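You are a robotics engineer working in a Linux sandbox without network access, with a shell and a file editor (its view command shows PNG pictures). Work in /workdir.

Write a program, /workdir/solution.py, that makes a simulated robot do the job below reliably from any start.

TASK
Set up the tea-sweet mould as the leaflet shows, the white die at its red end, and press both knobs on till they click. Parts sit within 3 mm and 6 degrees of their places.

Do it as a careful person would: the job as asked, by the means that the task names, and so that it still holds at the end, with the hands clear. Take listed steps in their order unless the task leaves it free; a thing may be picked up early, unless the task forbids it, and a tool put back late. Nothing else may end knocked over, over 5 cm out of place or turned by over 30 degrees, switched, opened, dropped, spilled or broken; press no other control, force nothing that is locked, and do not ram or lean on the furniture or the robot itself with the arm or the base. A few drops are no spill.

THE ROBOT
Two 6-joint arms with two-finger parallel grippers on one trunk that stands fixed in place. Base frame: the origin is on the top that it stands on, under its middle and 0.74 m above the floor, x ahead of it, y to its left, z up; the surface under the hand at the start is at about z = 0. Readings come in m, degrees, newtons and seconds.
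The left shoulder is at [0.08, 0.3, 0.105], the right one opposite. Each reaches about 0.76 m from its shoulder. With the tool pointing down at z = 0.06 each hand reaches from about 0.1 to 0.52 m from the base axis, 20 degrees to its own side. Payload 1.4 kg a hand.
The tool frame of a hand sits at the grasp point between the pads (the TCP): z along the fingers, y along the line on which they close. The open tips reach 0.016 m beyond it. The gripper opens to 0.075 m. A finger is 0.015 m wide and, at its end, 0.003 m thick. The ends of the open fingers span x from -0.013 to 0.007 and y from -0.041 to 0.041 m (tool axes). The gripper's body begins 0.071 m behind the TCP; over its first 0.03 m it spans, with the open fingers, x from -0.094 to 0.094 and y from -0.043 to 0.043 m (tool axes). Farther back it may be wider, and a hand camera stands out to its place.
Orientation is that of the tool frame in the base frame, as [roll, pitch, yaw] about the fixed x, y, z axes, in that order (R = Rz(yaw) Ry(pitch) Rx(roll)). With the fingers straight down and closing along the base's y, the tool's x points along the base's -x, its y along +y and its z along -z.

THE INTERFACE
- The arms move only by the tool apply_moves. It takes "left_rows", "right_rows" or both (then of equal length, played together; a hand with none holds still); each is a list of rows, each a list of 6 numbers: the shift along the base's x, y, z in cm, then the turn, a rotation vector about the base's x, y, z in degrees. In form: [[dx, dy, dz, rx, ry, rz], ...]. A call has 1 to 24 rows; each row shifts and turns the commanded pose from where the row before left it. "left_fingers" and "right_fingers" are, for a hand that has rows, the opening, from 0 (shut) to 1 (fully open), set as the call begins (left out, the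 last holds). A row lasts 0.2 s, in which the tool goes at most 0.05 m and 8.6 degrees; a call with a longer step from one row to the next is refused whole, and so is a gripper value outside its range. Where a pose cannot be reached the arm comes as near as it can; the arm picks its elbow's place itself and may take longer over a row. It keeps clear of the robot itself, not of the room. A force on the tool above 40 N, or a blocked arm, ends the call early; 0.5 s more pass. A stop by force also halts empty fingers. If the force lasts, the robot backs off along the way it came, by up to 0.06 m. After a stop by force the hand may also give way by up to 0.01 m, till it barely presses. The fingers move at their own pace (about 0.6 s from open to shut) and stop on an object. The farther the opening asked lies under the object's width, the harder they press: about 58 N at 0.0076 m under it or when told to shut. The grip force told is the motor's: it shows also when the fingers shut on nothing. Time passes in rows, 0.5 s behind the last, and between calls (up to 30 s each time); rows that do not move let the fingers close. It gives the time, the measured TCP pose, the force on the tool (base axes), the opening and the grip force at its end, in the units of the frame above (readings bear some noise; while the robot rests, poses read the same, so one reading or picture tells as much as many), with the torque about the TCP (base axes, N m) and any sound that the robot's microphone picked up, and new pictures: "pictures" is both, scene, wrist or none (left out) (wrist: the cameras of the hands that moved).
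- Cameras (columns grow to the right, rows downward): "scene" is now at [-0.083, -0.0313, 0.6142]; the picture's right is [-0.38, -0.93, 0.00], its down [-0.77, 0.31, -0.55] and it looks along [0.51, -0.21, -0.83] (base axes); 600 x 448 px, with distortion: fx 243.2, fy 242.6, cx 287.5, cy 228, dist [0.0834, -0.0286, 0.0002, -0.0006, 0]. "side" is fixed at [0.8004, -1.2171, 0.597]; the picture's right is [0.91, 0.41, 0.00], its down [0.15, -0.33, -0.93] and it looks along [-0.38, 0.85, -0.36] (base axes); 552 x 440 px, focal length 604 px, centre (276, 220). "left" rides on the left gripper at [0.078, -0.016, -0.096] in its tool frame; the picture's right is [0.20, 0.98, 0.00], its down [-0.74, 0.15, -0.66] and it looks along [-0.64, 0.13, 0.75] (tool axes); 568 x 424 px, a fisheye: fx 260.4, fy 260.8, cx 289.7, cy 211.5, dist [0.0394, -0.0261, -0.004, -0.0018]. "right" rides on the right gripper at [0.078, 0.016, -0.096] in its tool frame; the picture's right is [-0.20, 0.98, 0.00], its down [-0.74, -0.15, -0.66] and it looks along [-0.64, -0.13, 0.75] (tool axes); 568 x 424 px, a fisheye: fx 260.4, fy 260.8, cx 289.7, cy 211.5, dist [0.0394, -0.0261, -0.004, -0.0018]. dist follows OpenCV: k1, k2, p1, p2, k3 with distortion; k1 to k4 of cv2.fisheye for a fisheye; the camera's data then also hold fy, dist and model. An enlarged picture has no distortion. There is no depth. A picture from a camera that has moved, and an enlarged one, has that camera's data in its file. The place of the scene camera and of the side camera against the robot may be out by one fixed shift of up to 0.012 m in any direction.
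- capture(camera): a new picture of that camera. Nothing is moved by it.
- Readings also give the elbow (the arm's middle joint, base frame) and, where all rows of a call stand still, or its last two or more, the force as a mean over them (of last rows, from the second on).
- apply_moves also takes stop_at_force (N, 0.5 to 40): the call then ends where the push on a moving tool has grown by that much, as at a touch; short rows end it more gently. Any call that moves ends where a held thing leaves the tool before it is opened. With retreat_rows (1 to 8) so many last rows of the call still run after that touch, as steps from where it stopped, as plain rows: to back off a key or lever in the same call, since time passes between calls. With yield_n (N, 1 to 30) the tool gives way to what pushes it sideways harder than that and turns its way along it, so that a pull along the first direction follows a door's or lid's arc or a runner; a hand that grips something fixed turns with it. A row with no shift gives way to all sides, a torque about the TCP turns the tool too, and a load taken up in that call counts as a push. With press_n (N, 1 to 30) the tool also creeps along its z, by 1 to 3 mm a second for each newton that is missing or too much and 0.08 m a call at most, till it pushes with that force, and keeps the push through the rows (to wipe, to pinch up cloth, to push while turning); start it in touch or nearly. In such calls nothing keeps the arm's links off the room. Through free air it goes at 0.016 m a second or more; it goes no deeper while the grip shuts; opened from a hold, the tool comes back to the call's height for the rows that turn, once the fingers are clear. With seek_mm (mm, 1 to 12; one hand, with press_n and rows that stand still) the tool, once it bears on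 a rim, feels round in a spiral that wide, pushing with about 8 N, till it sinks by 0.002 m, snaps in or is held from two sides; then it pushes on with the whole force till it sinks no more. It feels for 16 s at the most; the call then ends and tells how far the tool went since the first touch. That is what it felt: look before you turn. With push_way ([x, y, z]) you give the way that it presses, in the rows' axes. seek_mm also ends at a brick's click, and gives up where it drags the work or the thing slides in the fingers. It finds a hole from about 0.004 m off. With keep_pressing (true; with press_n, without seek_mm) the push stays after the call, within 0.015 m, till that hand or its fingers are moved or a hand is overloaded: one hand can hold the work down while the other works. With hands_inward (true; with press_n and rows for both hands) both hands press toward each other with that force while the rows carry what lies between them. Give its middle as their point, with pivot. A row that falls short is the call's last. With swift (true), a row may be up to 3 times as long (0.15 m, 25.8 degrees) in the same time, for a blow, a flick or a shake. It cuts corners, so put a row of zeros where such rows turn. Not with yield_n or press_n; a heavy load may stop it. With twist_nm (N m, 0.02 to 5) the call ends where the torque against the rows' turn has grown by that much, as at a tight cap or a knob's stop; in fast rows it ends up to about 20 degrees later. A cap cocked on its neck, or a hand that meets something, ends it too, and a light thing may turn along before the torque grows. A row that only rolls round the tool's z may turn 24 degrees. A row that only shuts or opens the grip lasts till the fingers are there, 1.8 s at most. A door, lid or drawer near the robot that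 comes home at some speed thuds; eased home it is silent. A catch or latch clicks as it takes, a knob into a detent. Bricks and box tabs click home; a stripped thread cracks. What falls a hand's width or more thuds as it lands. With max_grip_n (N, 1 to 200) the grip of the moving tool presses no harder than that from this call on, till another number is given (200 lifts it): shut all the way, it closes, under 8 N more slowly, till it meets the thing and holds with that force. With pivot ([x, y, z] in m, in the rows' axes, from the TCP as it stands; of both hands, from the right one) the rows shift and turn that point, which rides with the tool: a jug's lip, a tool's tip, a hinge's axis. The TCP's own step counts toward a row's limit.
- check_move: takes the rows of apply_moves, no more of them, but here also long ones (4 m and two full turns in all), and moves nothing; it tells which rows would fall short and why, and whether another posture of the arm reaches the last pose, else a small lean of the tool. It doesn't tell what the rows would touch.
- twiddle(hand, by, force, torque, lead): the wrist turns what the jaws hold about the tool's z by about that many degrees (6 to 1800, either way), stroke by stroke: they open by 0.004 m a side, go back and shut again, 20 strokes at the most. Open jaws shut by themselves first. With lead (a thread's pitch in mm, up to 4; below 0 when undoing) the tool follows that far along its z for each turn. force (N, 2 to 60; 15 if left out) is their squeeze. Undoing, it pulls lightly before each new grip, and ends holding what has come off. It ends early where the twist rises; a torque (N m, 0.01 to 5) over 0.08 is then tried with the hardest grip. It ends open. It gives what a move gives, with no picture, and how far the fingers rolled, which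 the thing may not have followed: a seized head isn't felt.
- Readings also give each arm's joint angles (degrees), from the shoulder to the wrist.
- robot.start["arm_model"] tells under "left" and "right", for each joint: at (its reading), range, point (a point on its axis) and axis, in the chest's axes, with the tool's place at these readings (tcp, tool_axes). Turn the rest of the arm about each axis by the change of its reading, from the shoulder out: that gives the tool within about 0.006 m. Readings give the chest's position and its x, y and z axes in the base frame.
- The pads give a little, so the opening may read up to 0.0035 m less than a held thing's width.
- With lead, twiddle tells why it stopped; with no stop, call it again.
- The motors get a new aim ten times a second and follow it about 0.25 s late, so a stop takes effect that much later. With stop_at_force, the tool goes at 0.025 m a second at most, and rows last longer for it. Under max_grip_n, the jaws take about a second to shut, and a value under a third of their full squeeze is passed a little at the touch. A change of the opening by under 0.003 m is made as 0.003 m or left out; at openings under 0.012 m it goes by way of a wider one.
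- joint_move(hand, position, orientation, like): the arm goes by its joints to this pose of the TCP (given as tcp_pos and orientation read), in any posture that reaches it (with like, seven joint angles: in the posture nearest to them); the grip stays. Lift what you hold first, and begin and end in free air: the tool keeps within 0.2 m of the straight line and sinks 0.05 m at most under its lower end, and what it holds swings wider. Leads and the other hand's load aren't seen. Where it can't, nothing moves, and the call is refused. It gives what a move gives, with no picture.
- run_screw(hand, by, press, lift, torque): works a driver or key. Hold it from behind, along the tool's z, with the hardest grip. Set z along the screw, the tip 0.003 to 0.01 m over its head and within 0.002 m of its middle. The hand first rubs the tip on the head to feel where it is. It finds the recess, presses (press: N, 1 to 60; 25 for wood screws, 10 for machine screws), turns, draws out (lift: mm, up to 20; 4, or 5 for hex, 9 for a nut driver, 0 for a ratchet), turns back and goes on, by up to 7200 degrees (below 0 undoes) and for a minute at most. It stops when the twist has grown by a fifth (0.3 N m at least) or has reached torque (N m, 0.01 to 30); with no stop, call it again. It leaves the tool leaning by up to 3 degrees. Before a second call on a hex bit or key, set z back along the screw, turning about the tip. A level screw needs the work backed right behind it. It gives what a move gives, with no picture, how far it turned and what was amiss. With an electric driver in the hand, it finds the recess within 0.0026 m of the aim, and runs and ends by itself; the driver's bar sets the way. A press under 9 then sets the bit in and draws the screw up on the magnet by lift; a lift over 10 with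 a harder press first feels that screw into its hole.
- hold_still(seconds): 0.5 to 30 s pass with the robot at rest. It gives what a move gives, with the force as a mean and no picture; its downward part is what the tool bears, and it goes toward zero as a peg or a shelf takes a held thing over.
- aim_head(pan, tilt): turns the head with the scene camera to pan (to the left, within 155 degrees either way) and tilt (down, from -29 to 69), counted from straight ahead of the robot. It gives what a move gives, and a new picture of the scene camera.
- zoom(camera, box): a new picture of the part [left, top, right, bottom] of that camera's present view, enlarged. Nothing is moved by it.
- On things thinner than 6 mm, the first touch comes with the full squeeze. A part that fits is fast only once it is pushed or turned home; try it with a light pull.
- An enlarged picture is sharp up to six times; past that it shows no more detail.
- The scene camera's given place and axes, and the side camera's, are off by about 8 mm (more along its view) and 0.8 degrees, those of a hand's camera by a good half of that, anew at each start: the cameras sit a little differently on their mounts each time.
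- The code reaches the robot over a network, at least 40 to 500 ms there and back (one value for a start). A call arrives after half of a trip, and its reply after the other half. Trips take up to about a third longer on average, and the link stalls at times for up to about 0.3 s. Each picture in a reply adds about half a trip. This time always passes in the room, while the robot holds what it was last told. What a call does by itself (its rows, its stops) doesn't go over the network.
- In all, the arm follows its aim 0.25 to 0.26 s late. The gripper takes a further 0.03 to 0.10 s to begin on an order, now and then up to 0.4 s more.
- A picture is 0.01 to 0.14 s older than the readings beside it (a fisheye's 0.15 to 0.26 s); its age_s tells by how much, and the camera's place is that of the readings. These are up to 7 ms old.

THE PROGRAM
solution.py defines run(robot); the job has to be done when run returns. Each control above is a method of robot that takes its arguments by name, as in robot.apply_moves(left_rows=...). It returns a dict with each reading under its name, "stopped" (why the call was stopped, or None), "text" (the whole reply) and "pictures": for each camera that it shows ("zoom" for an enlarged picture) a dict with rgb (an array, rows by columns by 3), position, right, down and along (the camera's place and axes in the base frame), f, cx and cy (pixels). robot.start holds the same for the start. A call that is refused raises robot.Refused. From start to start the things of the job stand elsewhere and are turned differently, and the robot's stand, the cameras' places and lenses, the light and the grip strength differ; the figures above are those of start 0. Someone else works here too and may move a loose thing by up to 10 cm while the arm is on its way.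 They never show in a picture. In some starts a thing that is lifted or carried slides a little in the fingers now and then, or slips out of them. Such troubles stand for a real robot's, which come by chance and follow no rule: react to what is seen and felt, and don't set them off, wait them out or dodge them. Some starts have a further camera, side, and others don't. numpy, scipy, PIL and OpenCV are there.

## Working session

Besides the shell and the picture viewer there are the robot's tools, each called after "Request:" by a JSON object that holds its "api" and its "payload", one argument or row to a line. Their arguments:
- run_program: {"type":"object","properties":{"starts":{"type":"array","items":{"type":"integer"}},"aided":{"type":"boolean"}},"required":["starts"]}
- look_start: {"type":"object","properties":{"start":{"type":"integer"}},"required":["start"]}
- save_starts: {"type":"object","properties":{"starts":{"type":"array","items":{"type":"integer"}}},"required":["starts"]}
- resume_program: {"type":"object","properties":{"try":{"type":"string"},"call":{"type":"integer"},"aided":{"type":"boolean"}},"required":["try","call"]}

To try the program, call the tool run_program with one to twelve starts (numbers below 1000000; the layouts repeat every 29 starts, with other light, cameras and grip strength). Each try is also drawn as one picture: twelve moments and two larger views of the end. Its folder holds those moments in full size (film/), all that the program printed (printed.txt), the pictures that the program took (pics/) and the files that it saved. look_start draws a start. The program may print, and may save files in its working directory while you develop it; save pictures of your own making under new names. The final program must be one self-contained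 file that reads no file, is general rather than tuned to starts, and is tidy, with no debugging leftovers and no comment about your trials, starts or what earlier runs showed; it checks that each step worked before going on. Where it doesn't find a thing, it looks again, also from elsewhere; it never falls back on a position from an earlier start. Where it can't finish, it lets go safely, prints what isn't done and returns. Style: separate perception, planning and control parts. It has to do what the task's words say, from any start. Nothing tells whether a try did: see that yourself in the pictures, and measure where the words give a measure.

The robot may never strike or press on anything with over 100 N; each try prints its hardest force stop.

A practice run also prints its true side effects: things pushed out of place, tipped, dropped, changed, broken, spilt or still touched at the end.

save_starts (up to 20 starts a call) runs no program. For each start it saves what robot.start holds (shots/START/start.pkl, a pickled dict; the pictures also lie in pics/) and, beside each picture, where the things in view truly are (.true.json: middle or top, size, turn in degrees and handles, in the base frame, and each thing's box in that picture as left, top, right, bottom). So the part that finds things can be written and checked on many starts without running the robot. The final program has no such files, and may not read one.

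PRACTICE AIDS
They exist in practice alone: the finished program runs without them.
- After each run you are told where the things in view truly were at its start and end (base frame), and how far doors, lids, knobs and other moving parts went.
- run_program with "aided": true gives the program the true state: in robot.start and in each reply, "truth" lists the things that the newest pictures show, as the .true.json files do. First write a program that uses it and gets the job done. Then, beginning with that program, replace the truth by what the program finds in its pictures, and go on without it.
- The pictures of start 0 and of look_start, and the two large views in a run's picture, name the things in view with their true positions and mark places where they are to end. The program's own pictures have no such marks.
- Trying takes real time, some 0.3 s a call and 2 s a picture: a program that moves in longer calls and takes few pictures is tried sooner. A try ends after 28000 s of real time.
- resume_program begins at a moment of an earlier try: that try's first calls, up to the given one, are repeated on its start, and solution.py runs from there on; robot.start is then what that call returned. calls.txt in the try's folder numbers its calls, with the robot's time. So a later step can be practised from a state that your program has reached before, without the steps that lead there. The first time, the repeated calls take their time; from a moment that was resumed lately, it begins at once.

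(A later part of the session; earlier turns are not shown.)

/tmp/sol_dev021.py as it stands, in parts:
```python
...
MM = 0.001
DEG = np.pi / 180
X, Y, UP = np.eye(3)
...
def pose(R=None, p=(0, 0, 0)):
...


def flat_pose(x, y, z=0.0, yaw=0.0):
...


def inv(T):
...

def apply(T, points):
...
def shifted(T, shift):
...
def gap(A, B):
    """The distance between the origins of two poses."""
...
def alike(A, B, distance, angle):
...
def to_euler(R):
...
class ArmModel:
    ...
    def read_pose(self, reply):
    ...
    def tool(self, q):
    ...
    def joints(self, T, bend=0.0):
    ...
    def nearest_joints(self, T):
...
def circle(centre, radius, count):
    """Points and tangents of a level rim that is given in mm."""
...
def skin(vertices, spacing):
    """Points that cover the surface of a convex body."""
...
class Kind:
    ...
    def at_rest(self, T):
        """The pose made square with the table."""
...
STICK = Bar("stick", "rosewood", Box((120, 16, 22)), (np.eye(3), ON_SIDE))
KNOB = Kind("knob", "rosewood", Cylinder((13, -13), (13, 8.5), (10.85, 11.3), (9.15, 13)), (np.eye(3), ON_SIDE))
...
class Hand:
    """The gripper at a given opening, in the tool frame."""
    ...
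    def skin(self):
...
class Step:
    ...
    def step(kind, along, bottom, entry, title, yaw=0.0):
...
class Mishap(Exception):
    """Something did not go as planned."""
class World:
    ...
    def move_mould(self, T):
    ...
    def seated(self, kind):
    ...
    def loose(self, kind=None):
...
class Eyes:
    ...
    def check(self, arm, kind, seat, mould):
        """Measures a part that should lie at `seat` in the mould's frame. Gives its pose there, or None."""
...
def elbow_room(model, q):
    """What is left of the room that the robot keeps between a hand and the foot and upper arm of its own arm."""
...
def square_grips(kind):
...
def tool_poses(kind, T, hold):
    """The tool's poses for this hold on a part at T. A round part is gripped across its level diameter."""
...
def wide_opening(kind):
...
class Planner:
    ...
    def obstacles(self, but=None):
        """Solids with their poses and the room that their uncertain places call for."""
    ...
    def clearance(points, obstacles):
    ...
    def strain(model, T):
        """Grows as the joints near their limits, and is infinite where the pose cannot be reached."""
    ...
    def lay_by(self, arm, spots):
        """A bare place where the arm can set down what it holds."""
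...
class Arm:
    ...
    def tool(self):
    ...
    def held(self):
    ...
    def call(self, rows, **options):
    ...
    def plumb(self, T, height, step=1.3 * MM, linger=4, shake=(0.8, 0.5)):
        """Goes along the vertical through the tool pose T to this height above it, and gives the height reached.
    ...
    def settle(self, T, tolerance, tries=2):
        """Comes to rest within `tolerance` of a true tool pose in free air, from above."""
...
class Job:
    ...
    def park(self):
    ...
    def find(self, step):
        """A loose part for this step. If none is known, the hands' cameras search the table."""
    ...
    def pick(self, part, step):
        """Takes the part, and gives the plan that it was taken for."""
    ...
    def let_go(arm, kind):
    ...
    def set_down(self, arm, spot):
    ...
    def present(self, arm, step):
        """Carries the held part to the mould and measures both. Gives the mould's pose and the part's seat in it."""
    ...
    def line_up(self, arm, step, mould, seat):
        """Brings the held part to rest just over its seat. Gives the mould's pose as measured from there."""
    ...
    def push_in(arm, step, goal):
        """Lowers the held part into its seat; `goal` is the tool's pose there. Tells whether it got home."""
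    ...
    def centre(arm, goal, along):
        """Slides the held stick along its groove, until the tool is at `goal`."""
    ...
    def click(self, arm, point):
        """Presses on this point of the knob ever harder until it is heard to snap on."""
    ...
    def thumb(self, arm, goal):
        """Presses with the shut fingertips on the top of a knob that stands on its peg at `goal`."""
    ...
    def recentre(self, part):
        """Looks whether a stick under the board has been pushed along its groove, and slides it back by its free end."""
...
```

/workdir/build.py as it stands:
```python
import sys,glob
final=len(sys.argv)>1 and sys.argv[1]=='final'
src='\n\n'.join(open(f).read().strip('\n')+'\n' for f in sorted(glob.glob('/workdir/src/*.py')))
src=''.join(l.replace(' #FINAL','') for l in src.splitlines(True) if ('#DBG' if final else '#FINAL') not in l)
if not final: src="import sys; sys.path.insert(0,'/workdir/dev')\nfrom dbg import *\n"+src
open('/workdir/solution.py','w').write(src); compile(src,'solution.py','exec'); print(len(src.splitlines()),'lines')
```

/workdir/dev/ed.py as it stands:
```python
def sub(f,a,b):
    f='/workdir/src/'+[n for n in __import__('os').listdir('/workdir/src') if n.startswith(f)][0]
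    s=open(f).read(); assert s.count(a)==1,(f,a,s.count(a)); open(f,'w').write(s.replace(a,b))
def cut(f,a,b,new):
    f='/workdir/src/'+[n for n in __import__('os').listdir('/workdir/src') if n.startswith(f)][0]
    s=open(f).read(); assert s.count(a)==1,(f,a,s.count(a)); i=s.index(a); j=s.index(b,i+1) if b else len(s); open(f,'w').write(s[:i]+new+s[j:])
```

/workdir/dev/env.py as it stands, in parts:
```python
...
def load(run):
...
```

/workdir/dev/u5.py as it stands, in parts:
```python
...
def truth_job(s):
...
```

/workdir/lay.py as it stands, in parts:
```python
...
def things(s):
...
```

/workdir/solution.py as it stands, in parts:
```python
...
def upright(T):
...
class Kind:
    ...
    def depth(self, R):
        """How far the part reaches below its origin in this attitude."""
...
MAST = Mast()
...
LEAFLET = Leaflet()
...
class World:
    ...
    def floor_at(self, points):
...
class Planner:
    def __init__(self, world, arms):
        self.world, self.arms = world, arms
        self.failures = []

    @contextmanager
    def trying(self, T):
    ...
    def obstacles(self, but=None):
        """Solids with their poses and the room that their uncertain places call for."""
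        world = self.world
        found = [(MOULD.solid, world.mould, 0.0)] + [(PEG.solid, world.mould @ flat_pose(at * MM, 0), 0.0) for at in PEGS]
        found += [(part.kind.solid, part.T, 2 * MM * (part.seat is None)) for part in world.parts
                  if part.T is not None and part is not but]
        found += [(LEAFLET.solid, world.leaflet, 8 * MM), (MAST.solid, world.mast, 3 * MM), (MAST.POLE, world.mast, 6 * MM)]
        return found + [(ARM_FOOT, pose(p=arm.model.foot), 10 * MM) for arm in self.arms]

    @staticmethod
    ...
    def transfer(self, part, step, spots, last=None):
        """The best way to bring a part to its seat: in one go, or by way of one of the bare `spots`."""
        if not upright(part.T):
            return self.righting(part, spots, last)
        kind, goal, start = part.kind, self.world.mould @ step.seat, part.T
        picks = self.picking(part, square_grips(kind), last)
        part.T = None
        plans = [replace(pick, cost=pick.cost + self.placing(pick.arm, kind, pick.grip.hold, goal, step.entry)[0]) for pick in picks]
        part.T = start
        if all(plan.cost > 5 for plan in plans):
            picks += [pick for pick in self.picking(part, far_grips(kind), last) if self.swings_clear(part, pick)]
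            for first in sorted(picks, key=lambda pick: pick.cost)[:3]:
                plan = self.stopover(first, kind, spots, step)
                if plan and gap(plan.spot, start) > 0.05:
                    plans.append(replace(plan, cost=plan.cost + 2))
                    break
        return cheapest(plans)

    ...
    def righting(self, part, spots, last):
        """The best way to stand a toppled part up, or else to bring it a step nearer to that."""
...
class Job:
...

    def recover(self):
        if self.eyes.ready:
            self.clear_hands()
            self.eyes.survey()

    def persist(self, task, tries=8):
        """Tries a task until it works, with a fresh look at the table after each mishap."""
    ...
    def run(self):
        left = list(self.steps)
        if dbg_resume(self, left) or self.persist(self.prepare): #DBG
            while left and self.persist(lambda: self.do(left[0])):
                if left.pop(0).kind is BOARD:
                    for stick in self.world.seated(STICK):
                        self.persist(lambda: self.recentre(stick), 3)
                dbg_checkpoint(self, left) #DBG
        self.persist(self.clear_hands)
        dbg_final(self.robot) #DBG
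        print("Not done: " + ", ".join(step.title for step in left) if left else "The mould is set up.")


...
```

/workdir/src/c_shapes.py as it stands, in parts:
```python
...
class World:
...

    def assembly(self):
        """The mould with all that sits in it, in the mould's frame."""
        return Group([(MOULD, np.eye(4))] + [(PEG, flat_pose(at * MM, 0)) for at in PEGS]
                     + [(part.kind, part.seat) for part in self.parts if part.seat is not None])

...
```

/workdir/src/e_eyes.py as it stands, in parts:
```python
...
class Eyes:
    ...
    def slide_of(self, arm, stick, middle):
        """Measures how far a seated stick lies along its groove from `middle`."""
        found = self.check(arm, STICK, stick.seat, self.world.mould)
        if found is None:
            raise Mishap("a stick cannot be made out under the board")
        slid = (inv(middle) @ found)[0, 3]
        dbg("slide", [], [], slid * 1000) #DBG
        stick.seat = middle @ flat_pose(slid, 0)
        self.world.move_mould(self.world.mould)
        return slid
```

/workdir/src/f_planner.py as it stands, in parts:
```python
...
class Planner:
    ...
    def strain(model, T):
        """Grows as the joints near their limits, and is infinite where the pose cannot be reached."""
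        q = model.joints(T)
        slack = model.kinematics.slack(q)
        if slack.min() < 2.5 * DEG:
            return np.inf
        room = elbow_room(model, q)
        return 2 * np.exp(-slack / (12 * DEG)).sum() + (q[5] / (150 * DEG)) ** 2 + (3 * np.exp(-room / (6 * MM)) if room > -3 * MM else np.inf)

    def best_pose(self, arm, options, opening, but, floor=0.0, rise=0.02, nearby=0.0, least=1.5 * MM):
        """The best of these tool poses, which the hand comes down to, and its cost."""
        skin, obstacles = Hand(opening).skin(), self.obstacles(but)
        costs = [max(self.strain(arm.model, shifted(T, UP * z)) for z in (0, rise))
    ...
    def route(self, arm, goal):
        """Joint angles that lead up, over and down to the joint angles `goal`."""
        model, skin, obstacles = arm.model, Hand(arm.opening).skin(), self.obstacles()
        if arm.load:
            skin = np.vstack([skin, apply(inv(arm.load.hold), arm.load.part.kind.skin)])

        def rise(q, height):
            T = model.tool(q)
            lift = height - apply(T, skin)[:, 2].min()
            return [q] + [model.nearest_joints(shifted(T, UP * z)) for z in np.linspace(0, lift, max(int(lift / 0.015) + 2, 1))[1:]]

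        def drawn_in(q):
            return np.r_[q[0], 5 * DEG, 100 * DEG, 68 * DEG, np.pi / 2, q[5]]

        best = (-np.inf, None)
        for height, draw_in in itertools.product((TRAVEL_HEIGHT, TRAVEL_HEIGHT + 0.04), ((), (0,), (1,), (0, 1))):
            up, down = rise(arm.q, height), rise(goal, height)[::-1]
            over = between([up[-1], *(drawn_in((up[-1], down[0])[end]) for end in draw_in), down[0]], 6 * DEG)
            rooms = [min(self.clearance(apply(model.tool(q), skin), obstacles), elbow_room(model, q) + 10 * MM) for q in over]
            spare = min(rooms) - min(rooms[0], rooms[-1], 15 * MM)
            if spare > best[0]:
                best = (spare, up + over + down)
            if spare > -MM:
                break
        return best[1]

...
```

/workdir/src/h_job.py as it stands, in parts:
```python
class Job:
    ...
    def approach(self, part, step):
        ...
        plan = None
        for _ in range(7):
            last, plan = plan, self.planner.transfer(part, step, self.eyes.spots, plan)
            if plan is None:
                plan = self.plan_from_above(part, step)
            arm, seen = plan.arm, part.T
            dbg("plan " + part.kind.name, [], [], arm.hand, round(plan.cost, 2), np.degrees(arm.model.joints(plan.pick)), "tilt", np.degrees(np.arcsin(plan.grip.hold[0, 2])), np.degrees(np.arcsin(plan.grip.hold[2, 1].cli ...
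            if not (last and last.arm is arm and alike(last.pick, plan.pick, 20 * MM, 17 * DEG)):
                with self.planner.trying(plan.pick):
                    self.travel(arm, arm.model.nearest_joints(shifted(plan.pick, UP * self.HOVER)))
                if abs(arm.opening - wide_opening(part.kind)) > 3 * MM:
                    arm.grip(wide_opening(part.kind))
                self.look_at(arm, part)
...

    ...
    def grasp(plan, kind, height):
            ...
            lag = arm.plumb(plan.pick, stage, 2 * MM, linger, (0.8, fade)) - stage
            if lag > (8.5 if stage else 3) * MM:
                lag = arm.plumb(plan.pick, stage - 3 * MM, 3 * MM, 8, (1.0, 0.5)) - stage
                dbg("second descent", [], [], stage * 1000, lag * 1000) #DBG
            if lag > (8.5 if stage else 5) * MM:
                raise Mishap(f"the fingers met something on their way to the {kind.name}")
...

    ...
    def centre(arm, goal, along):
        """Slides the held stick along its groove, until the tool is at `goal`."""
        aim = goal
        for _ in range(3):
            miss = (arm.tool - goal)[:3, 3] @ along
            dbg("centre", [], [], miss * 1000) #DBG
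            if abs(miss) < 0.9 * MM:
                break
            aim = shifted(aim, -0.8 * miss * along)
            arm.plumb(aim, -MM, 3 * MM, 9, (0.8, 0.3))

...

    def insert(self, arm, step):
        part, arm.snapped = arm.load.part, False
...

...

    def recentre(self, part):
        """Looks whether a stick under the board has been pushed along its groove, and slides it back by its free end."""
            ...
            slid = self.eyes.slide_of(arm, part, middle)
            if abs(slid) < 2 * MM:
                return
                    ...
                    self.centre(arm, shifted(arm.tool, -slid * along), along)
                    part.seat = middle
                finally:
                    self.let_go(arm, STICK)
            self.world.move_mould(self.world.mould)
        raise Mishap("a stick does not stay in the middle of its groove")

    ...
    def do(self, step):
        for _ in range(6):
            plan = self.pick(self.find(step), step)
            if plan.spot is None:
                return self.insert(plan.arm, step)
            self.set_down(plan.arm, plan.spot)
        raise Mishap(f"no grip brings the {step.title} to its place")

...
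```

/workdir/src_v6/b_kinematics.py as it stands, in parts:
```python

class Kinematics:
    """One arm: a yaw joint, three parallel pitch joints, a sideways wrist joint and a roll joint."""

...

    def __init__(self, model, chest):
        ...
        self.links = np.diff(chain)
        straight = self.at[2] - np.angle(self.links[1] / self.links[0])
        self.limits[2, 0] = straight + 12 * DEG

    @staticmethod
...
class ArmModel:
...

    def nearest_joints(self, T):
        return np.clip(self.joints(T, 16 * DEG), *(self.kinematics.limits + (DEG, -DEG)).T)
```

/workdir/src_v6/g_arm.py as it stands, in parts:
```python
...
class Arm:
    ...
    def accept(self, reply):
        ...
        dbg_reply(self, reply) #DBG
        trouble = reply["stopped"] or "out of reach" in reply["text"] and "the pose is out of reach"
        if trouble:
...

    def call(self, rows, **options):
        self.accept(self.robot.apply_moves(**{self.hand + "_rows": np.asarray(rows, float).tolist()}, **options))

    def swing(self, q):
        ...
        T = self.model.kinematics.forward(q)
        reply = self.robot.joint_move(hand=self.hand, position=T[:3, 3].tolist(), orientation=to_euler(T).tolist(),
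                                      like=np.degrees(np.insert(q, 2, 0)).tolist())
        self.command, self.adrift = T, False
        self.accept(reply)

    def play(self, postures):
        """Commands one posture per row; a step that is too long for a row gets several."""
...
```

```bash
cd /workdir/dev && cat > /tmp/e1.py <<'E'
from ed import *
# kinematics: steady bend
sub('b_','''        straight = self.at[2] - np.angle(self.links[1] / self.links[0])
        self.limits[2, 0] = straight + 12 * DEG
''','''        self.straight = self.at[2] - np.angle(self.links[1] / self.links[0])
        self.limits[2, 0] = self.straight + 12 * DEG
''')
sub('b_','''    def nearest_joints(self, T):
        return np.clip(self.joints(T, 16 * DEG), *(self.kinematics.limits + (DEG, -DEG)).T)
''','''    def nearest_joints(self, T, bend=LEAST_BEND):
        return np.clip(self.joints(T, bend), *(self.kinematics.limits + (DEG, -DEG)).T)

    def bend(self, q):
        return q[2] - self.kinematics.straight
''')
sub('b_','''class Kinematics:''','''LEAST_BEND = 16 * DEG       # of the elbow
STEADY_BEND = 34 * DEG      # with a straighter elbow, the hand is not quite where it is read to be


class Kinematics:''')
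sub('f_','''        room = elbow_room(model, q)
        return 2 * np.exp(-slack / (12 * DEG)).sum() + (q[5] / (150 * DEG)) ** 2 + (3 * np.exp(-room / (6 * MM)) if room > -3 * MM else np.inf)
''','''        room = elbow_room(model, q)
        if room < -3 * MM:
            return np.inf
        stretch = max(STEADY_BEND - model.bend(q), 0) / (8 * DEG)
        return 2 * np.exp(-slack / (12 * DEG)).sum() + (q[5] / (150 * DEG)) ** 2 + 3 * np.exp(-room / (6 * MM)) + stretch
''')
sub('f_','''        """Joint angles that lead up, over and down to the joint angles `goal`."""
''','''        """Joint angles that lead up, over and down to the joint angles `goal`, or as near as the arm is steady."""
''')
sub('f_','''            T = model.tool(q)
            lift = height - apply(T, skin)[:, 2].min()
            return [q] + [model.nearest_joints(shifted(T, UP * z)) for z in np.linspace(0, lift, max(int(lift / 0.015) + 2, 1))[1:]]
''','''            T, bend = model.tool(q), np.clip(model.bend(q), LEAST_BEND, STEADY_BEND)
            lift = height - apply(T, skin)[:, 2].min()
            return [q] + [model.nearest_joints(shifted(T, UP * z), bend) for z in np.linspace(0, lift, max(int(lift / 0.015) + 2, 1))[1:]]
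''')
sub('f_','''        best = (-np.inf, None)
        for height, draw_in''','''        goal, best = model.nearest_joints(model.tool(goal), STEADY_BEND), (-np.inf, None)
        for height, draw_in''')
# arm: shortfalls
cut('g_','''        trouble = reply["stopped"] or''','''    def call(''','''        self.adrift |= "out of reach" in reply["text"]
        if reply["stopped"]:
            self.command, self.adrift = self.model.read_pose(reply), True
            raise Mishap(f"the {self.hand} arm was stopped: {reply['stopped']}")

''')
sub('g_','''        reply = self.robot.joint_move(hand=self.hand, position=T[:3, 3].tolist(), orientation=to_euler(T).tolist(),
                                      like=np.degrees(np.insert(q, 2, 0)).tolist())
''','''        try:
            reply = self.robot.joint_move(hand=self.hand, position=T[:3, 3].tolist(), orientation=to_euler(T).tolist(),
                                          like=np.degrees(np.insert(q, 2, 0)).tolist())
        except self.robot.Refused as refusal:
            raise Mishap(f"the {self.hand} arm cannot get there: {refusal}") from refusal
''')
# job
sub('h_','''            if lag > (8.5 if stage else 3) * MM:
                lag = arm.plumb(plan.pick, stage - 3 * MM, 3 * MM, 8, (1.0, 0.5)) - stage
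                dbg("second descent", [], [], stage * 1000, lag * 1000) #DBG
''','''            for deeper in (3 * MM, 6 * MM):
                if lag > (8.5 if stage else 3) * MM:
                    lag = arm.plumb(plan.pick, stage - deeper, 3 * MM, 8, (1.0, 0.5)) - stage
                    dbg("second descent", [], [], stage * 1000, lag * 1000) #DBG
''')
sub('h_','''        aim = goal
        for _ in range(3):
            miss = (arm.tool - goal)[:3, 3] @ along
            dbg("centre", [], [], miss * 1000) #DBG
            if abs(miss) < 0.9 * MM:
                break
            aim = shifted(aim, -0.8 * miss * along)
''','''        aim = goal
        for _ in range(5):
            miss = (arm.tool - goal)[:3, 3] @ along
            dbg("centre", [], [], miss * 1000) #DBG
            if abs(miss) < 0.8 * MM:
                break
            aim = shifted(aim, -0.7 * miss * along)
''')
cut('h_','''    def insert(self, arm, step):''','''    def recentre(''','''    def seat_load(self, arm, step, mould, seat):
        """Brings the held part home, and lets it go. Gives the mould's pose."""
        for count, offset in enumerate(self.PECKS):
            if count % 5 == 0:
                mould = self.line_up(arm, step, mould, seat)
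            goal = mould @ seat @ arm.load.hold
            if self.push_in(arm, step, shifted(goal, (mould @ seat)[:3, :2] @ offset)) or arm.snapped:
                break
            arm.plumb(goal, step.entry + 7 * MM, 3 * MM, 2)
        else:
            raise Mishap(f"the {step.title} does not go into its place")
        if step.kind is STICK:
            self.centre(arm, goal, mould[:3, 1])
        if step.kind is KNOB:
            self.click(arm, arm.held[:3, 3])
        self.let_go(arm, step.kind)
        if step.kind is KNOB and not arm.snapped:
            self.thumb(arm, mould @ seat)
        return mould

    def insert(self, arm, step):
        part, arm.snapped = arm.load.part, False
        mould, seat = self.present(arm, step)
        try:
            mould = self.seat_load(arm, step, mould, seat)
        finally:
            if arm.snapped and step.kind is KNOB:
                self.world.settle(part, seat)
        if part.seat is None:
            self.confirm(arm, step, part, seat, mould)

    def confirm(self, arm, step, part, seat, mould):
        """Looks whether the part that was let go sits in its place."""
        found = self.eyes.check(arm, step.kind, seat, mould)
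        if found is None:
            raise Mishap(f"the {step.title} is not in its place")
        slid, _, proud = (inv(seat) @ found)[:3, 3] * (step.kind is STICK, 0, step.kind is KNOB)
        if abs(slid) > 2.2 * MM or proud > 0.5 * MM or not alike(seat, found, 4 * MM, 5 * DEG):
            part.T = step.kind.at_rest(self.world.mould @ found)
            raise Mishap(f"the {step.title} does not sit well in its place")
        self.world.settle(part, seat @ flat_pose(slid, 0))

''')
sub('h_','''            if abs(slid) < 2 * MM:''','''            if abs(slid) < 1.8 * MM:''')
sub('h_','''                    part.seat = middle
                finally:
                    self.let_go(arm, STICK)
            self.world.move_mould(self.world.mould)
''','''                    self.world.settle(part, middle)
                finally:
                    self.let_go(arm, STICK)
''')
sub('h_','''        for _ in range(6):
            plan = self.pick(self.find(step), step)
            if plan.spot is None:
                return self.insert(plan.arm, step)
            self.set_down(plan.arm, plan.spot)
''','''        for _ in range(7):
            if self.world.fulfils(step):
                return
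            plan = self.pick(self.find(step), step)
            if plan.spot is None:
                self.insert(plan.arm, step)
            else:
                self.set_down(plan.arm, plan.spot)
''')
sub('h_','''            if arm.load:
                arm.plumb(arm.tool, 0.04, 3 * MM, 0)
                self.set_down(arm, self.planner.lay_by(arm, self.eyes.spots))
            self.park()
''','''            if arm.load and (arm.load.part.seat is not None or arm.plumb(arm.tool, 0.04, 3 * MM, 0) < 0.015):
                self.let_go(arm, arm.load.part.kind)        # it is fast
            if arm.load:
                self.set_down(arm, self.planner.lay_by(arm, self.eyes.spots))
            self.park()
''')
sub('c_','''    def assembly(self):''','''    def settle(self, part, seat):
        part.seat, part.T = seat, self.mould @ seat

    def fulfils(self, step):
        return any(gap(part.seat, step.seat) < 20 * MM for part in self.seated(step.kind))

    def assembly(self):''')
sub('e_','''        slid = (inv(middle) @ found)[0, 3]
''','''        near_end = np.sign(apply(inv(stick.T), arm.tool[:3, 3])[0])
        slid = (inv(middle) @ found)[0, 3] - near_end * 0.6 * MM        # its one end in view looks so much too long
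''')
sub('e_','''        stick.seat = middle @ flat_pose(slid, 0)
        self.world.move_mould(self.world.mould)
''','''        self.world.settle(stick, middle @ flat_pose(slid, 0))
''')
E
PYTHONPATH=. python /tmp/e1.py && cd .. && python build.py && (python dev/u5.py 0 1 2 3 4 5 6 7 8 9 10 11 12 13 14 > /tmp/a.txt & python dev/u5.py 15 16 17 18 19 20 21 22 23 24 25 26 27 28 > /tmp/b.txt; wait; cat /tmp/a.txt /tmp/b.txt)
```

```text
2238 lines
0 10 10 r0(3) r20(5)>r0(2) l10(2) l20(2) l20(2) r20(2) l30(3) l38(4) r10(1) r10(2) r10(2) 12s
1 10 10 r0(4) r0(2) l10(2) l20(2) l20(2) r20(2) l30(3) l38(4) r10(1) r10(2) r10(2) 8s
2 10 10 r0(3) r-15(4) l10(2) l20(2) l20(2) r20(2) l30(3) r30(3) r10(1) r10(2) r10(2) 8s
3 10 10 r30X(6)>r10(2) r30(4) r10(2) r10(2) r20(2) r10(1) r30(3) r10(2) r10(2) r10(2) r30(3) 16s
4 10 10 r30(4) NONE[ 0.81 -0.3 ] r10(2) r10(2) r20(2) r10(1) r10(2) r10(2) r10(2) r10(2) r20(2) 13s
5 10 10 r10(3) r10(3) l10(2) l10(1) l10(2) r10(1) l20(2) l30(3) r10(1) r20(2) r10(2) 8s
6 10 10 r0(3) r0(3) l10(2) l10(2) l20(2) r10(1) l30(3) r30(3) r10(1) r10(2) r10(2) 10s
7 10 10 r0(3) r0(4) l10(2) l10(2) r20(2) r20(2) NONE[0.52 0.11] l38(4) r10(1) r10(2) r10(2) 9s
8 10 10 r0(3) r10(4) l20(2) r20(2) l45(10) r10(2) r30(3) r20(3) r0(1) r0(3) r10(2) 10s
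9 10 10 r30(5) r30X(7)>r10(3) r10(2) r10(2) r10(2) r10(1) l-25(5)>r0(2) r10(2) r10(2) r10(2) r30(3) 18s
10 10 10 r0(3) r0(4) l10(2) l10(2) l20(2) r20(2) l30(3) r30(4) r10(1) r-12(3) r10(2) 9s
11 10 10 r10(3) r10(5) l10(2) l20(2) l20(2) r20(2) l30(3) r30(3) r10(1) r-25(5) r10(2) 7s
12 10 10 r0(3) r0(3) l10(2) l10(2) l20(2) r20(2) l30(3) r30(4) r10(1) r10(2) r10(2) 9s
13 10 10 r0(3) r0(3) l10(2) l10(2) l20(2) r20(2) l30(3) l38(4) r10(1) r10(2) r10(2) 8s
14 10 10 r0(3) r0(3) l10(2) l10(2) l20(2) r20(2) l30(3) r30(4) r10(1) r10(2) r10(2) 7s
15 10 10 r0(3) r0(3) l10(2) l10(2) l20(2) r20(2) l30(3) r30(4) r10(1) r10(2) r10(2) 8s
16 10 10 r0(2) r0(3) r10(2) r10(2) l30(3) r10(2) r20(2) r10(2) r0(2) r10(2) r10(2) 12s
17 10 10 r0(3) r0(3) l10(2) l10(2) l20(2) r20(2) l30(3) r30(4) r10(2) r10(2) r10(2) 8s
18 10 10 r30(5) r38X(12)>r10(3) r10(2) r10(2) l30(3) r10(1) r20(2) r10(2) r10(2) r10(2) r30(3) 14s
19 10 10 r0(3) r0X(5)>r0(2) l10(2) l20(2) l38(5) r10(2) r30(3) r30(3) r0(1) r0(3) r10(2) 13s
20 10 10 r0(3) r0(2) l10(2) l10(2) l20(2) r20(2) l30(3) r30(4) r10(1) r10(2) r10(2) 8s
21 10 10 r30(4) r30X(6)>r10(3) r10(2) r10(2) l30(3) r10(1) r30(3) r10(2) r10(2) r10(2) r30(3) 12s
22 10 10 r10(3) r0(2) l10(2) l10(2) l20(2) r-12(3) l30(3) l38(4) r10(1) r20(2) r10(2) 9s
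23 10 10 r0(3) r0(3) l20(2) r20(2) r20(2) r10(2) l38(4) r20(3) r0(1) r10(2) r30(3) 8s
24 10 10 r0(3) r0(3) l10(2) l20(2) l20(2) r20(2) l38(3) r30(3) r10(1) r10(2) r10(2) 9s
25 10 10 r0(3) r0(3) l10(2) l20(2) l20(2) r20(2) l30(3) r30(4) r10(1) r-12(4) r10(2) 9s
26 10 10 r30X(7)>r10(2) r30(4) r10(2) r10(2) l30(3) r10(1) r20(2) r10(2) r10(2) r10(2) r30(3) 14s
27 10 10 r0(3) r0(3) l10(2) l10(2) l45(5) r20(2) l30(3) r30(4) r10(1) r10(2) r10(2) 10s
28 10 10 r0(3) r0(2) l10(2) l20(2) l20(2) r20(2) l38(4) r30(4) r10(1) r10(2) r10(2) 8s
```

```bash
cd /workdir && cat > dev/q13.py <<'E'
exec(open('/workdir/dev/u5.py').read().split("if __name__")[0])
s,name=sys.argv[1],sys.argv[2]; j=truth_job(s); w=j.world
for step in j.steps:
    p=min([p for p in w.loose(step.kind) if p.T is not None],key=lambda p:gap(p.T,w.mould@step.seat))
    if step.kind.name.startswith(name): break
    p.seat=step.seat; w.move_mould(w.mould)
print(p.T[:3,3],apply(inv(w.leaflet),p.T[:3,3]),[(q.kind.name,round(gap(q.T,p.T)*1000)) for q in w.loose() if q.T is not None and gap(q.T,p.T)<.1])
obs=j.planner.obstacles(p); sk=Hand(wide_opening(p.kind)).skin(); rows=[]
for arm in j.arms:
  for g in square_grips(p.kind):
    for T in tool_poses(p.kind,p.T,g.hold):
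        st=max(j.planner.strain(arm.model,shifted(T,UP*z)) for z in (0,.02))
        if st==np.inf: continue
        pts=apply(T,sk); sw=np.vstack([pts+UP*z for z in (0,.015,.035,.06)]); cs=[j.planner.clearance(sw,[o]) for o in obs]; i=int(np.argmin(cs))
        rows.append((round(cs[i]*1000,1),arm.hand,round(np.degrees(np.arcsin(g.hold[0,2]))),round(st,1),np.degrees(arm.model.joints(T)).round(),type(obs[i][0]).__name__,obs[i][1][:2,3].round(2),round(pts[-len(Hand.BODY_SKIN):,2].min()*1000)))
for r in sorted(rows,key=lambda r:-r[0])[:14]: print(*r)
E
python dev/q13.py 7 blue; python dev/q13.py 8 green;  python dev/q13.py 27 green; grep -h "plan blue" runs/016_start152/dbg.txt | cut -c1-200
```

```text
[0.52 0.11 0.02] [-0.2   0.05  0.02] [('blue die', 0)]
-19.9 left 45 0.1 [ 15.  29.  95.  21.  59. -37.] Hull [ 0.5 -0.1] 25
-22.3 left 45 0.0 [ 18.  26. 102.  10.  70. -22.] Hull [ 0.5 -0.1] 25
-22.5 left -35 2.2 [  8.  37.  89.  39.  57. 115.] Hull [ 0.5 -0.1] 32
-22.8 left 38 0.1 [ 19.  29.  93.  23.  73. -23.] Hull [ 0.5 -0.1] 43
-27.6 left 45 0.0 [ 21.  24. 106.   5.  82.  -8.] Hull [ 0.5 -0.1] 25
-28.1 left 38 0.0 [21. 27. 96. 18. 83. -8.] Hull [ 0.5 -0.1] 43
-28.3 left 45 0.7 [ 12.  45.  66.  58.  45. -76.] Hull [ 0.5 -0.1] 25
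-28.3 left -12 1.9 [ 14.  49.  58.  70.  78. 102.] Hull [ 0.5 -0.1] 77
-28.6 left 30 0.1 [22. 33. 84. 33. 85. -9.] Hull [ 0.5 -0.1] 63
-29.1 left 45 0.2 [ 13.  36.  83.  37.  50. -55.] Hull [ 0.5 -0.1] 25
-29.1 left -25 1.3 [10. 47. 66. 63. 65. 99.] Hull [ 0.5 -0.1] 52
-29.4 left -35 1.1 [ 7. 48. 70. 59. 55. 96.] Hull [ 0.5 -0.1] 32
-29.4 left -45 0.9 [ 5. 50. 72. 55. 45. 94.] Hull [ 0.5 -0.1] 11
-30.5 left 38 0.1 [ 17.  33.  86.  31.  64. -38.] Hull [ 0.5 -0.1] 43
[0.59 0.07 0.02] [-0.25  0.11  0.02] [('green die', 0)]
1.7 left 45 3.6 [ 15.  60.  39.  56.  50. -55.] Hull [ 0.5  -0.19] 25
-6.7 left 45 0.3 [ 17.  49.  62.  34.  58. -37.] Hull [ 0.5  -0.19] 25
-12.7 left 45 0.1 [ 19.  43.  73.  22.  69. -22.] Hull [ 0.5  -0.19] 25
-15.0 left 38 1.5 [ 18.  55.  47.  48.  64. -39.] Hull [ 0.5  -0.19] 43
-20.0 left 45 0.0 [22. 40. 78. 16. 81. -9.] Hull [ 0.5  -0.19] 25
-23.3 left 38 0.2 [ 20.  49.  59.  36.  72. -24.] Hull [ 0.5  -0.19] 43
-26.7 left 45 0.1 [ 27.  42.  76.  19. 106.  17.] Hull [ 0.5  -0.19] 25
-28.6 left 38 0.2 [ 26.  48.  62.  34. 104.  18.] Hull [ 0.5  -0.19] 43
-28.7 left 45 0.0 [24. 40. 79. 15. 94.  4.] Hull [ 0.5  -0.19] 25
-29.1 left 38 0.4 [ 28.  52.  53.  43. 113.  33.] Hull [ 0.5  -0.19] 43
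-29.7 left 45 0.2 [ 30.  46.  67.  29. 118.  31.] Hull [ 0.5  -0.19] 25
-30.6 left 30 3.8 [ 25.  59.  39.  54. 101.  19.] Hull [ 0.5  -0.19] 63
-31.0 left 38 0.1 [22. 46. 65. 31. 83. -9.] Hull [ 0.5  -0.19] 43
-33.9 left 38 0.1 [24. 46. 66. 30. 93.  4.] Hull [ 0.5  -0.19] 43
[0.56 0.08 0.02] [-0.25  0.08  0.02] [('green die', 0)]
15.5 left -45 1.8 [  8.  51.  70.  44.  46. 110.] Hull [ 0.48 -0.16] 11
8.6 left 45 0.6 [ 15.  51.  56.  52.  48. -61.] Hull [ 0.48 -0.16] 25
4.7 left 45 0.2 [ 16.  42.  74.  32.  56. -42.] Hull [ 0.48 -0.16] 25
3.9 left -35 1.9 [ 10.  51.  63.  53.  56. 110.] Hull [ 0.48 -0.16] 32
-1.5 left 38 0.3 [ 18.  46.  64.  43.  61. -43.] Hull [ 0.48 -0.16] 43
-2.6 left 45 0.1 [ 18.  36.  84.  19.  66. -26.] Hull [ 0.48 -0.16] 25
-4.6 left 38 2.0 [ 17.  55.  46.  61.  55. -61.] Hull [ 0.48 -0.16] 43
-7.5 left 45 0.0 [ 21.  34.  90.  12.  78. -12.] Hull [ 0.48 -0.16] 25
-11.3 left 30 1.4 [ 20.  53.  49.  57.  68. -44.] Hull [ 0.48 -0.16] 63
-11.4 left 38 0.1 [ 19.  41.  73.  32.  70. -28.] Hull [ 0.48 -0.16] 43
-13.9 left 45 0.0 [24. 33. 92. 10. 91.  1.] Hull [ 0.48 -0.16] 25
-14.7 left 38 0.1 [ 21.  38.  79.  25.  80. -13.] Hull [ 0.48 -0.16] 43
-20.7 left -25 2.3 [ 12.  54.  54.  63.  66. 111.] Hull [ 0.48 -0.16] 52
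-21.2 left 45 0.0 [ 27.  34.  90.  12. 103.  14.] Hull [ 0.48 -0.16] 25
[201 400s] plan blue die: left 2.79 [20.3  33.75 83.73 31.56 79.82 -7.47] tilt 30.0 0.0 [-5.    0.   15.51] None
[208 415s] plan blue die: left 2.18 [ 20.04  33.32  84.17  32.07  77.78 -11.15] tilt 30.0 0.0 [-5.    0.   15.51] None
```

```bash
cd /workdir && ls shots/7/pics shots/4/pics; python mont.py v/a.png 2 1.0 shots/7/pics/000_scene.png shots/8/pics/000_scene.png shots/4/pics/000_scene.png shots/27/pics/000_scene.png
```

```text
shots/4/pics:
000_left.json
000_left.png
000_left.true.json
000_right.json
000_right.png
000_right.true.json
000_scene.json
000_scene.png
000_scene.true.json
000_side.json
000_side.png
000_side.true.json

shots/7/pics:
000_left.json
000_left.png
000_left.true.json
000_right.json
000_right.png
000_right.true.json
000_scene.json
000_scene.png
000_scene.true.json
000_side.json
000_side.png
000_side.true.json
```

View /workdir/v/a.png

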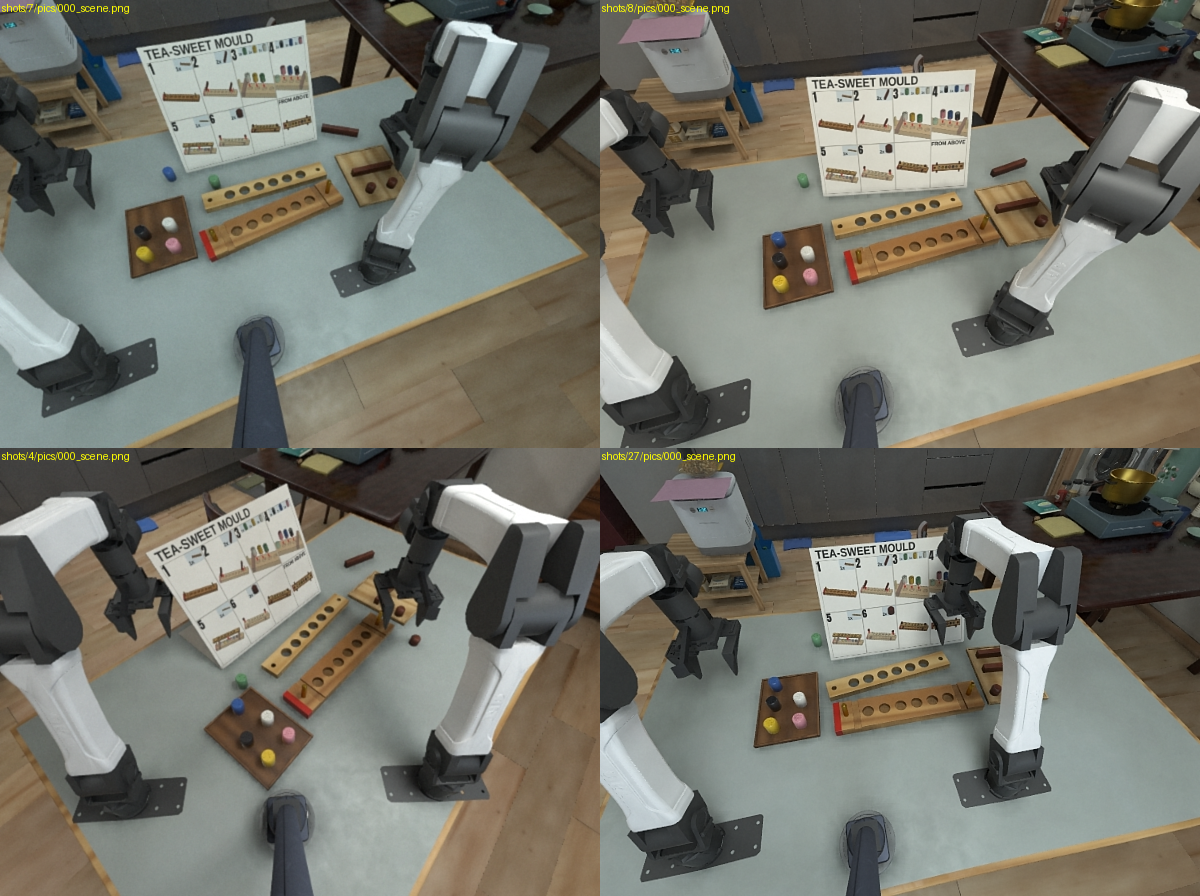

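```bash
cd /workdir && cat > dev/q14.py <<'E'
exec(open('/workdir/dev/u5.py').read().split("if __name__")[0])
im=np.full((1000,1000,3),255,np.uint8); P=lambda p:(int(500-(p[1]+.2)*1000),int(980-p[0]*1000))
for t in things(sys.argv[1]):
    print(t['name'],t['centre'],t['size'],t['yaw'])
    c=apply(flat_pose(*t['centre'],t['yaw']*DEG),np.array([(-1,-1,0),(1,-1,0),(1,1,0),(-1,1,0)])*t['size']/2)
    cv2.polylines(im,[np.array([P(p) for p in c])],True,(0,0,0),1)
j=truth_job(sys.argv[1]); f=j.arms[0].model.foot; print(f)
for r in (0.045,.6,.65,.7,.75): cv2.circle(im,P(f),int(r*1000),(0,0,255),1)
cv2.imwrite('v/a.png',im)
E
python dev/q14.py 4; ls runs | grep -E "start(4|33|62|91|120|149|178|207|236)$"
```

```text
black flower die [0.157, 0.078, 0.027] [0.028, 0.028, 0.039] -44.0
blue flower die [0.237, 0.102, 0.027] [0.028, 0.028, 0.039] -11.0
die tray [0.18, 0.056, 0.006] [0.15, 0.2, 0.011] -44.0
fittings tray [0.622, -0.354, 0.006] [0.16, 0.2, 0.011] -45.0
green flower die [0.312, 0.098, 0.02] [0.028, 0.028, 0.039] -143.0
pink flower die [0.16, -0.011, 0.027] [0.028, 0.028, 0.039] -44.0
rest stick [0.629, -0.346, 0.018] [0.016, 0.12, 0.022] 45.0
rest stick [0.814, -0.297, 0.011] [0.016, 0.12, 0.022] -153.0
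six-hole board [0.479, -0.086, 0.01] [0.356, 0.054, 0.02] -41.0
sweet mould base [0.369, -0.166, 0.038] [0.38, 0.08, 0.076] -45.0
tea-sweet mould leaflet [0.579, 0.073, 0.133] [0.42, 0.193, 0.265] -45.0
white flower die [0.203, 0.034, 0.027] [0.028, 0.028, 0.039] -44.0
wooden knob [0.43, -0.376, 0.013] [0.026, 0.026, 0.026] -143.0
wooden knob [0.539, -0.363, 0.02] [0.026, 0.026, 0.026] -19.0
yellow flower die [0.114, 0.033, 0.027] [0.028, 0.028, 0.039] -44.0
[ 0.06 -0.3   0.  ]
```

View /workdir/v/a.png

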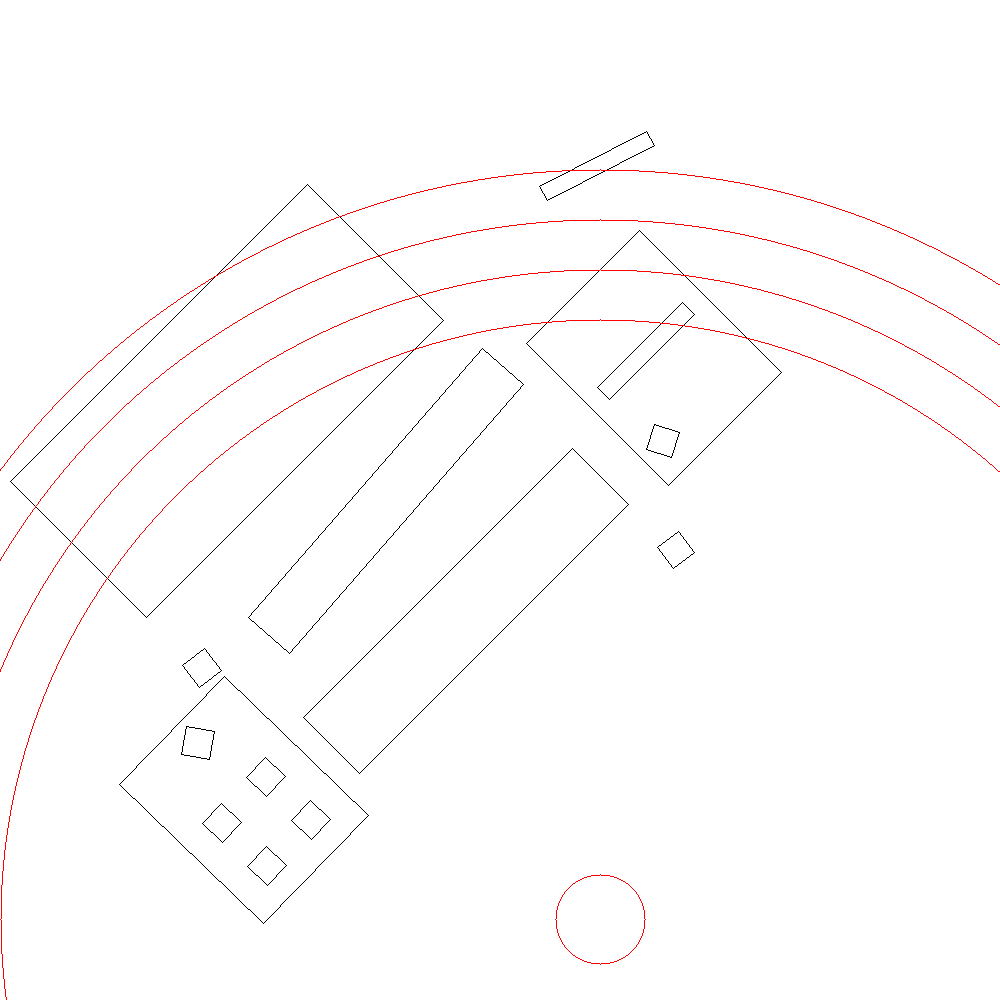

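```bash
cd /workdir/dev && cat > /tmp/e2.py <<'E'
from ed import *
sub('f_','''        self.failures = []
''','''        self.failures = []
        self.caution = 1.0      # the share of the usual room that is kept around things
''')
sub('f_','''        found += [(LEAFLET.solid, world.leaflet, 8 * MM), (MAST.solid, world.mast, 3 * MM), (MAST.POLE, world.mast, 6 * MM)]
''','''        found += [(LEAFLET.solid, world.leaflet, 8 * MM), (MAST.solid, world.mast, 3 * MM), (MAST.POLE, world.mast, 6 * MM)]
        found = [(solid, T, room * self.caution) for solid, T, room in found]
''')
sub('f_','''        """The best way to bring a part to its seat: in one go, or by way of one of the bare `spots`."""
        if not upright(part.T):
            return self.righting(part, spots, last)
''','''        """The best next move for a part. The hand passes closer to other things if there is no other way."""
        for self.caution in (1.0, 0.0):
            plan = self.delivery(part, step, spots, last) if upright(part.T) else self.righting(part, spots, last)
            if plan:
                break
        self.caution = 1.0
        return plan

    def delivery(self, part, step, spots, last):
        """The best way to bring a part to its seat: in one go, or by way of one of the bare `spots`."""
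''')
sub('h_','''        self.persist(self.clear_hands)
''','''        self.persist(self.clear_hands, 4)
        self.persist(self.give_up_load, 2)
''')
sub('h_','''    def recover(self):''','''    def give_up_load(self):
        """Lowers what could not be set down elsewhere straight down, and lets it go."""
        arm = self.active
        if arm and arm.load:
            kind = arm.load.part.kind
            arm.plumb(arm.tool, self.world.floor_at(arm.held[:3, 3]) + kind.depth(arm.held) - arm.held[2, 3], 3 * MM)
            self.let_go(arm, kind)
            self.park()

    def recover(self):''')
E
PYTHONPATH=. python /tmp/e2.py && cd .. && python build.py final && cp -r src src_v7 && python -c "import solution" && grep -n "dbg\|DBG\|FINAL" solution.py
```

```text
2217 lines
```

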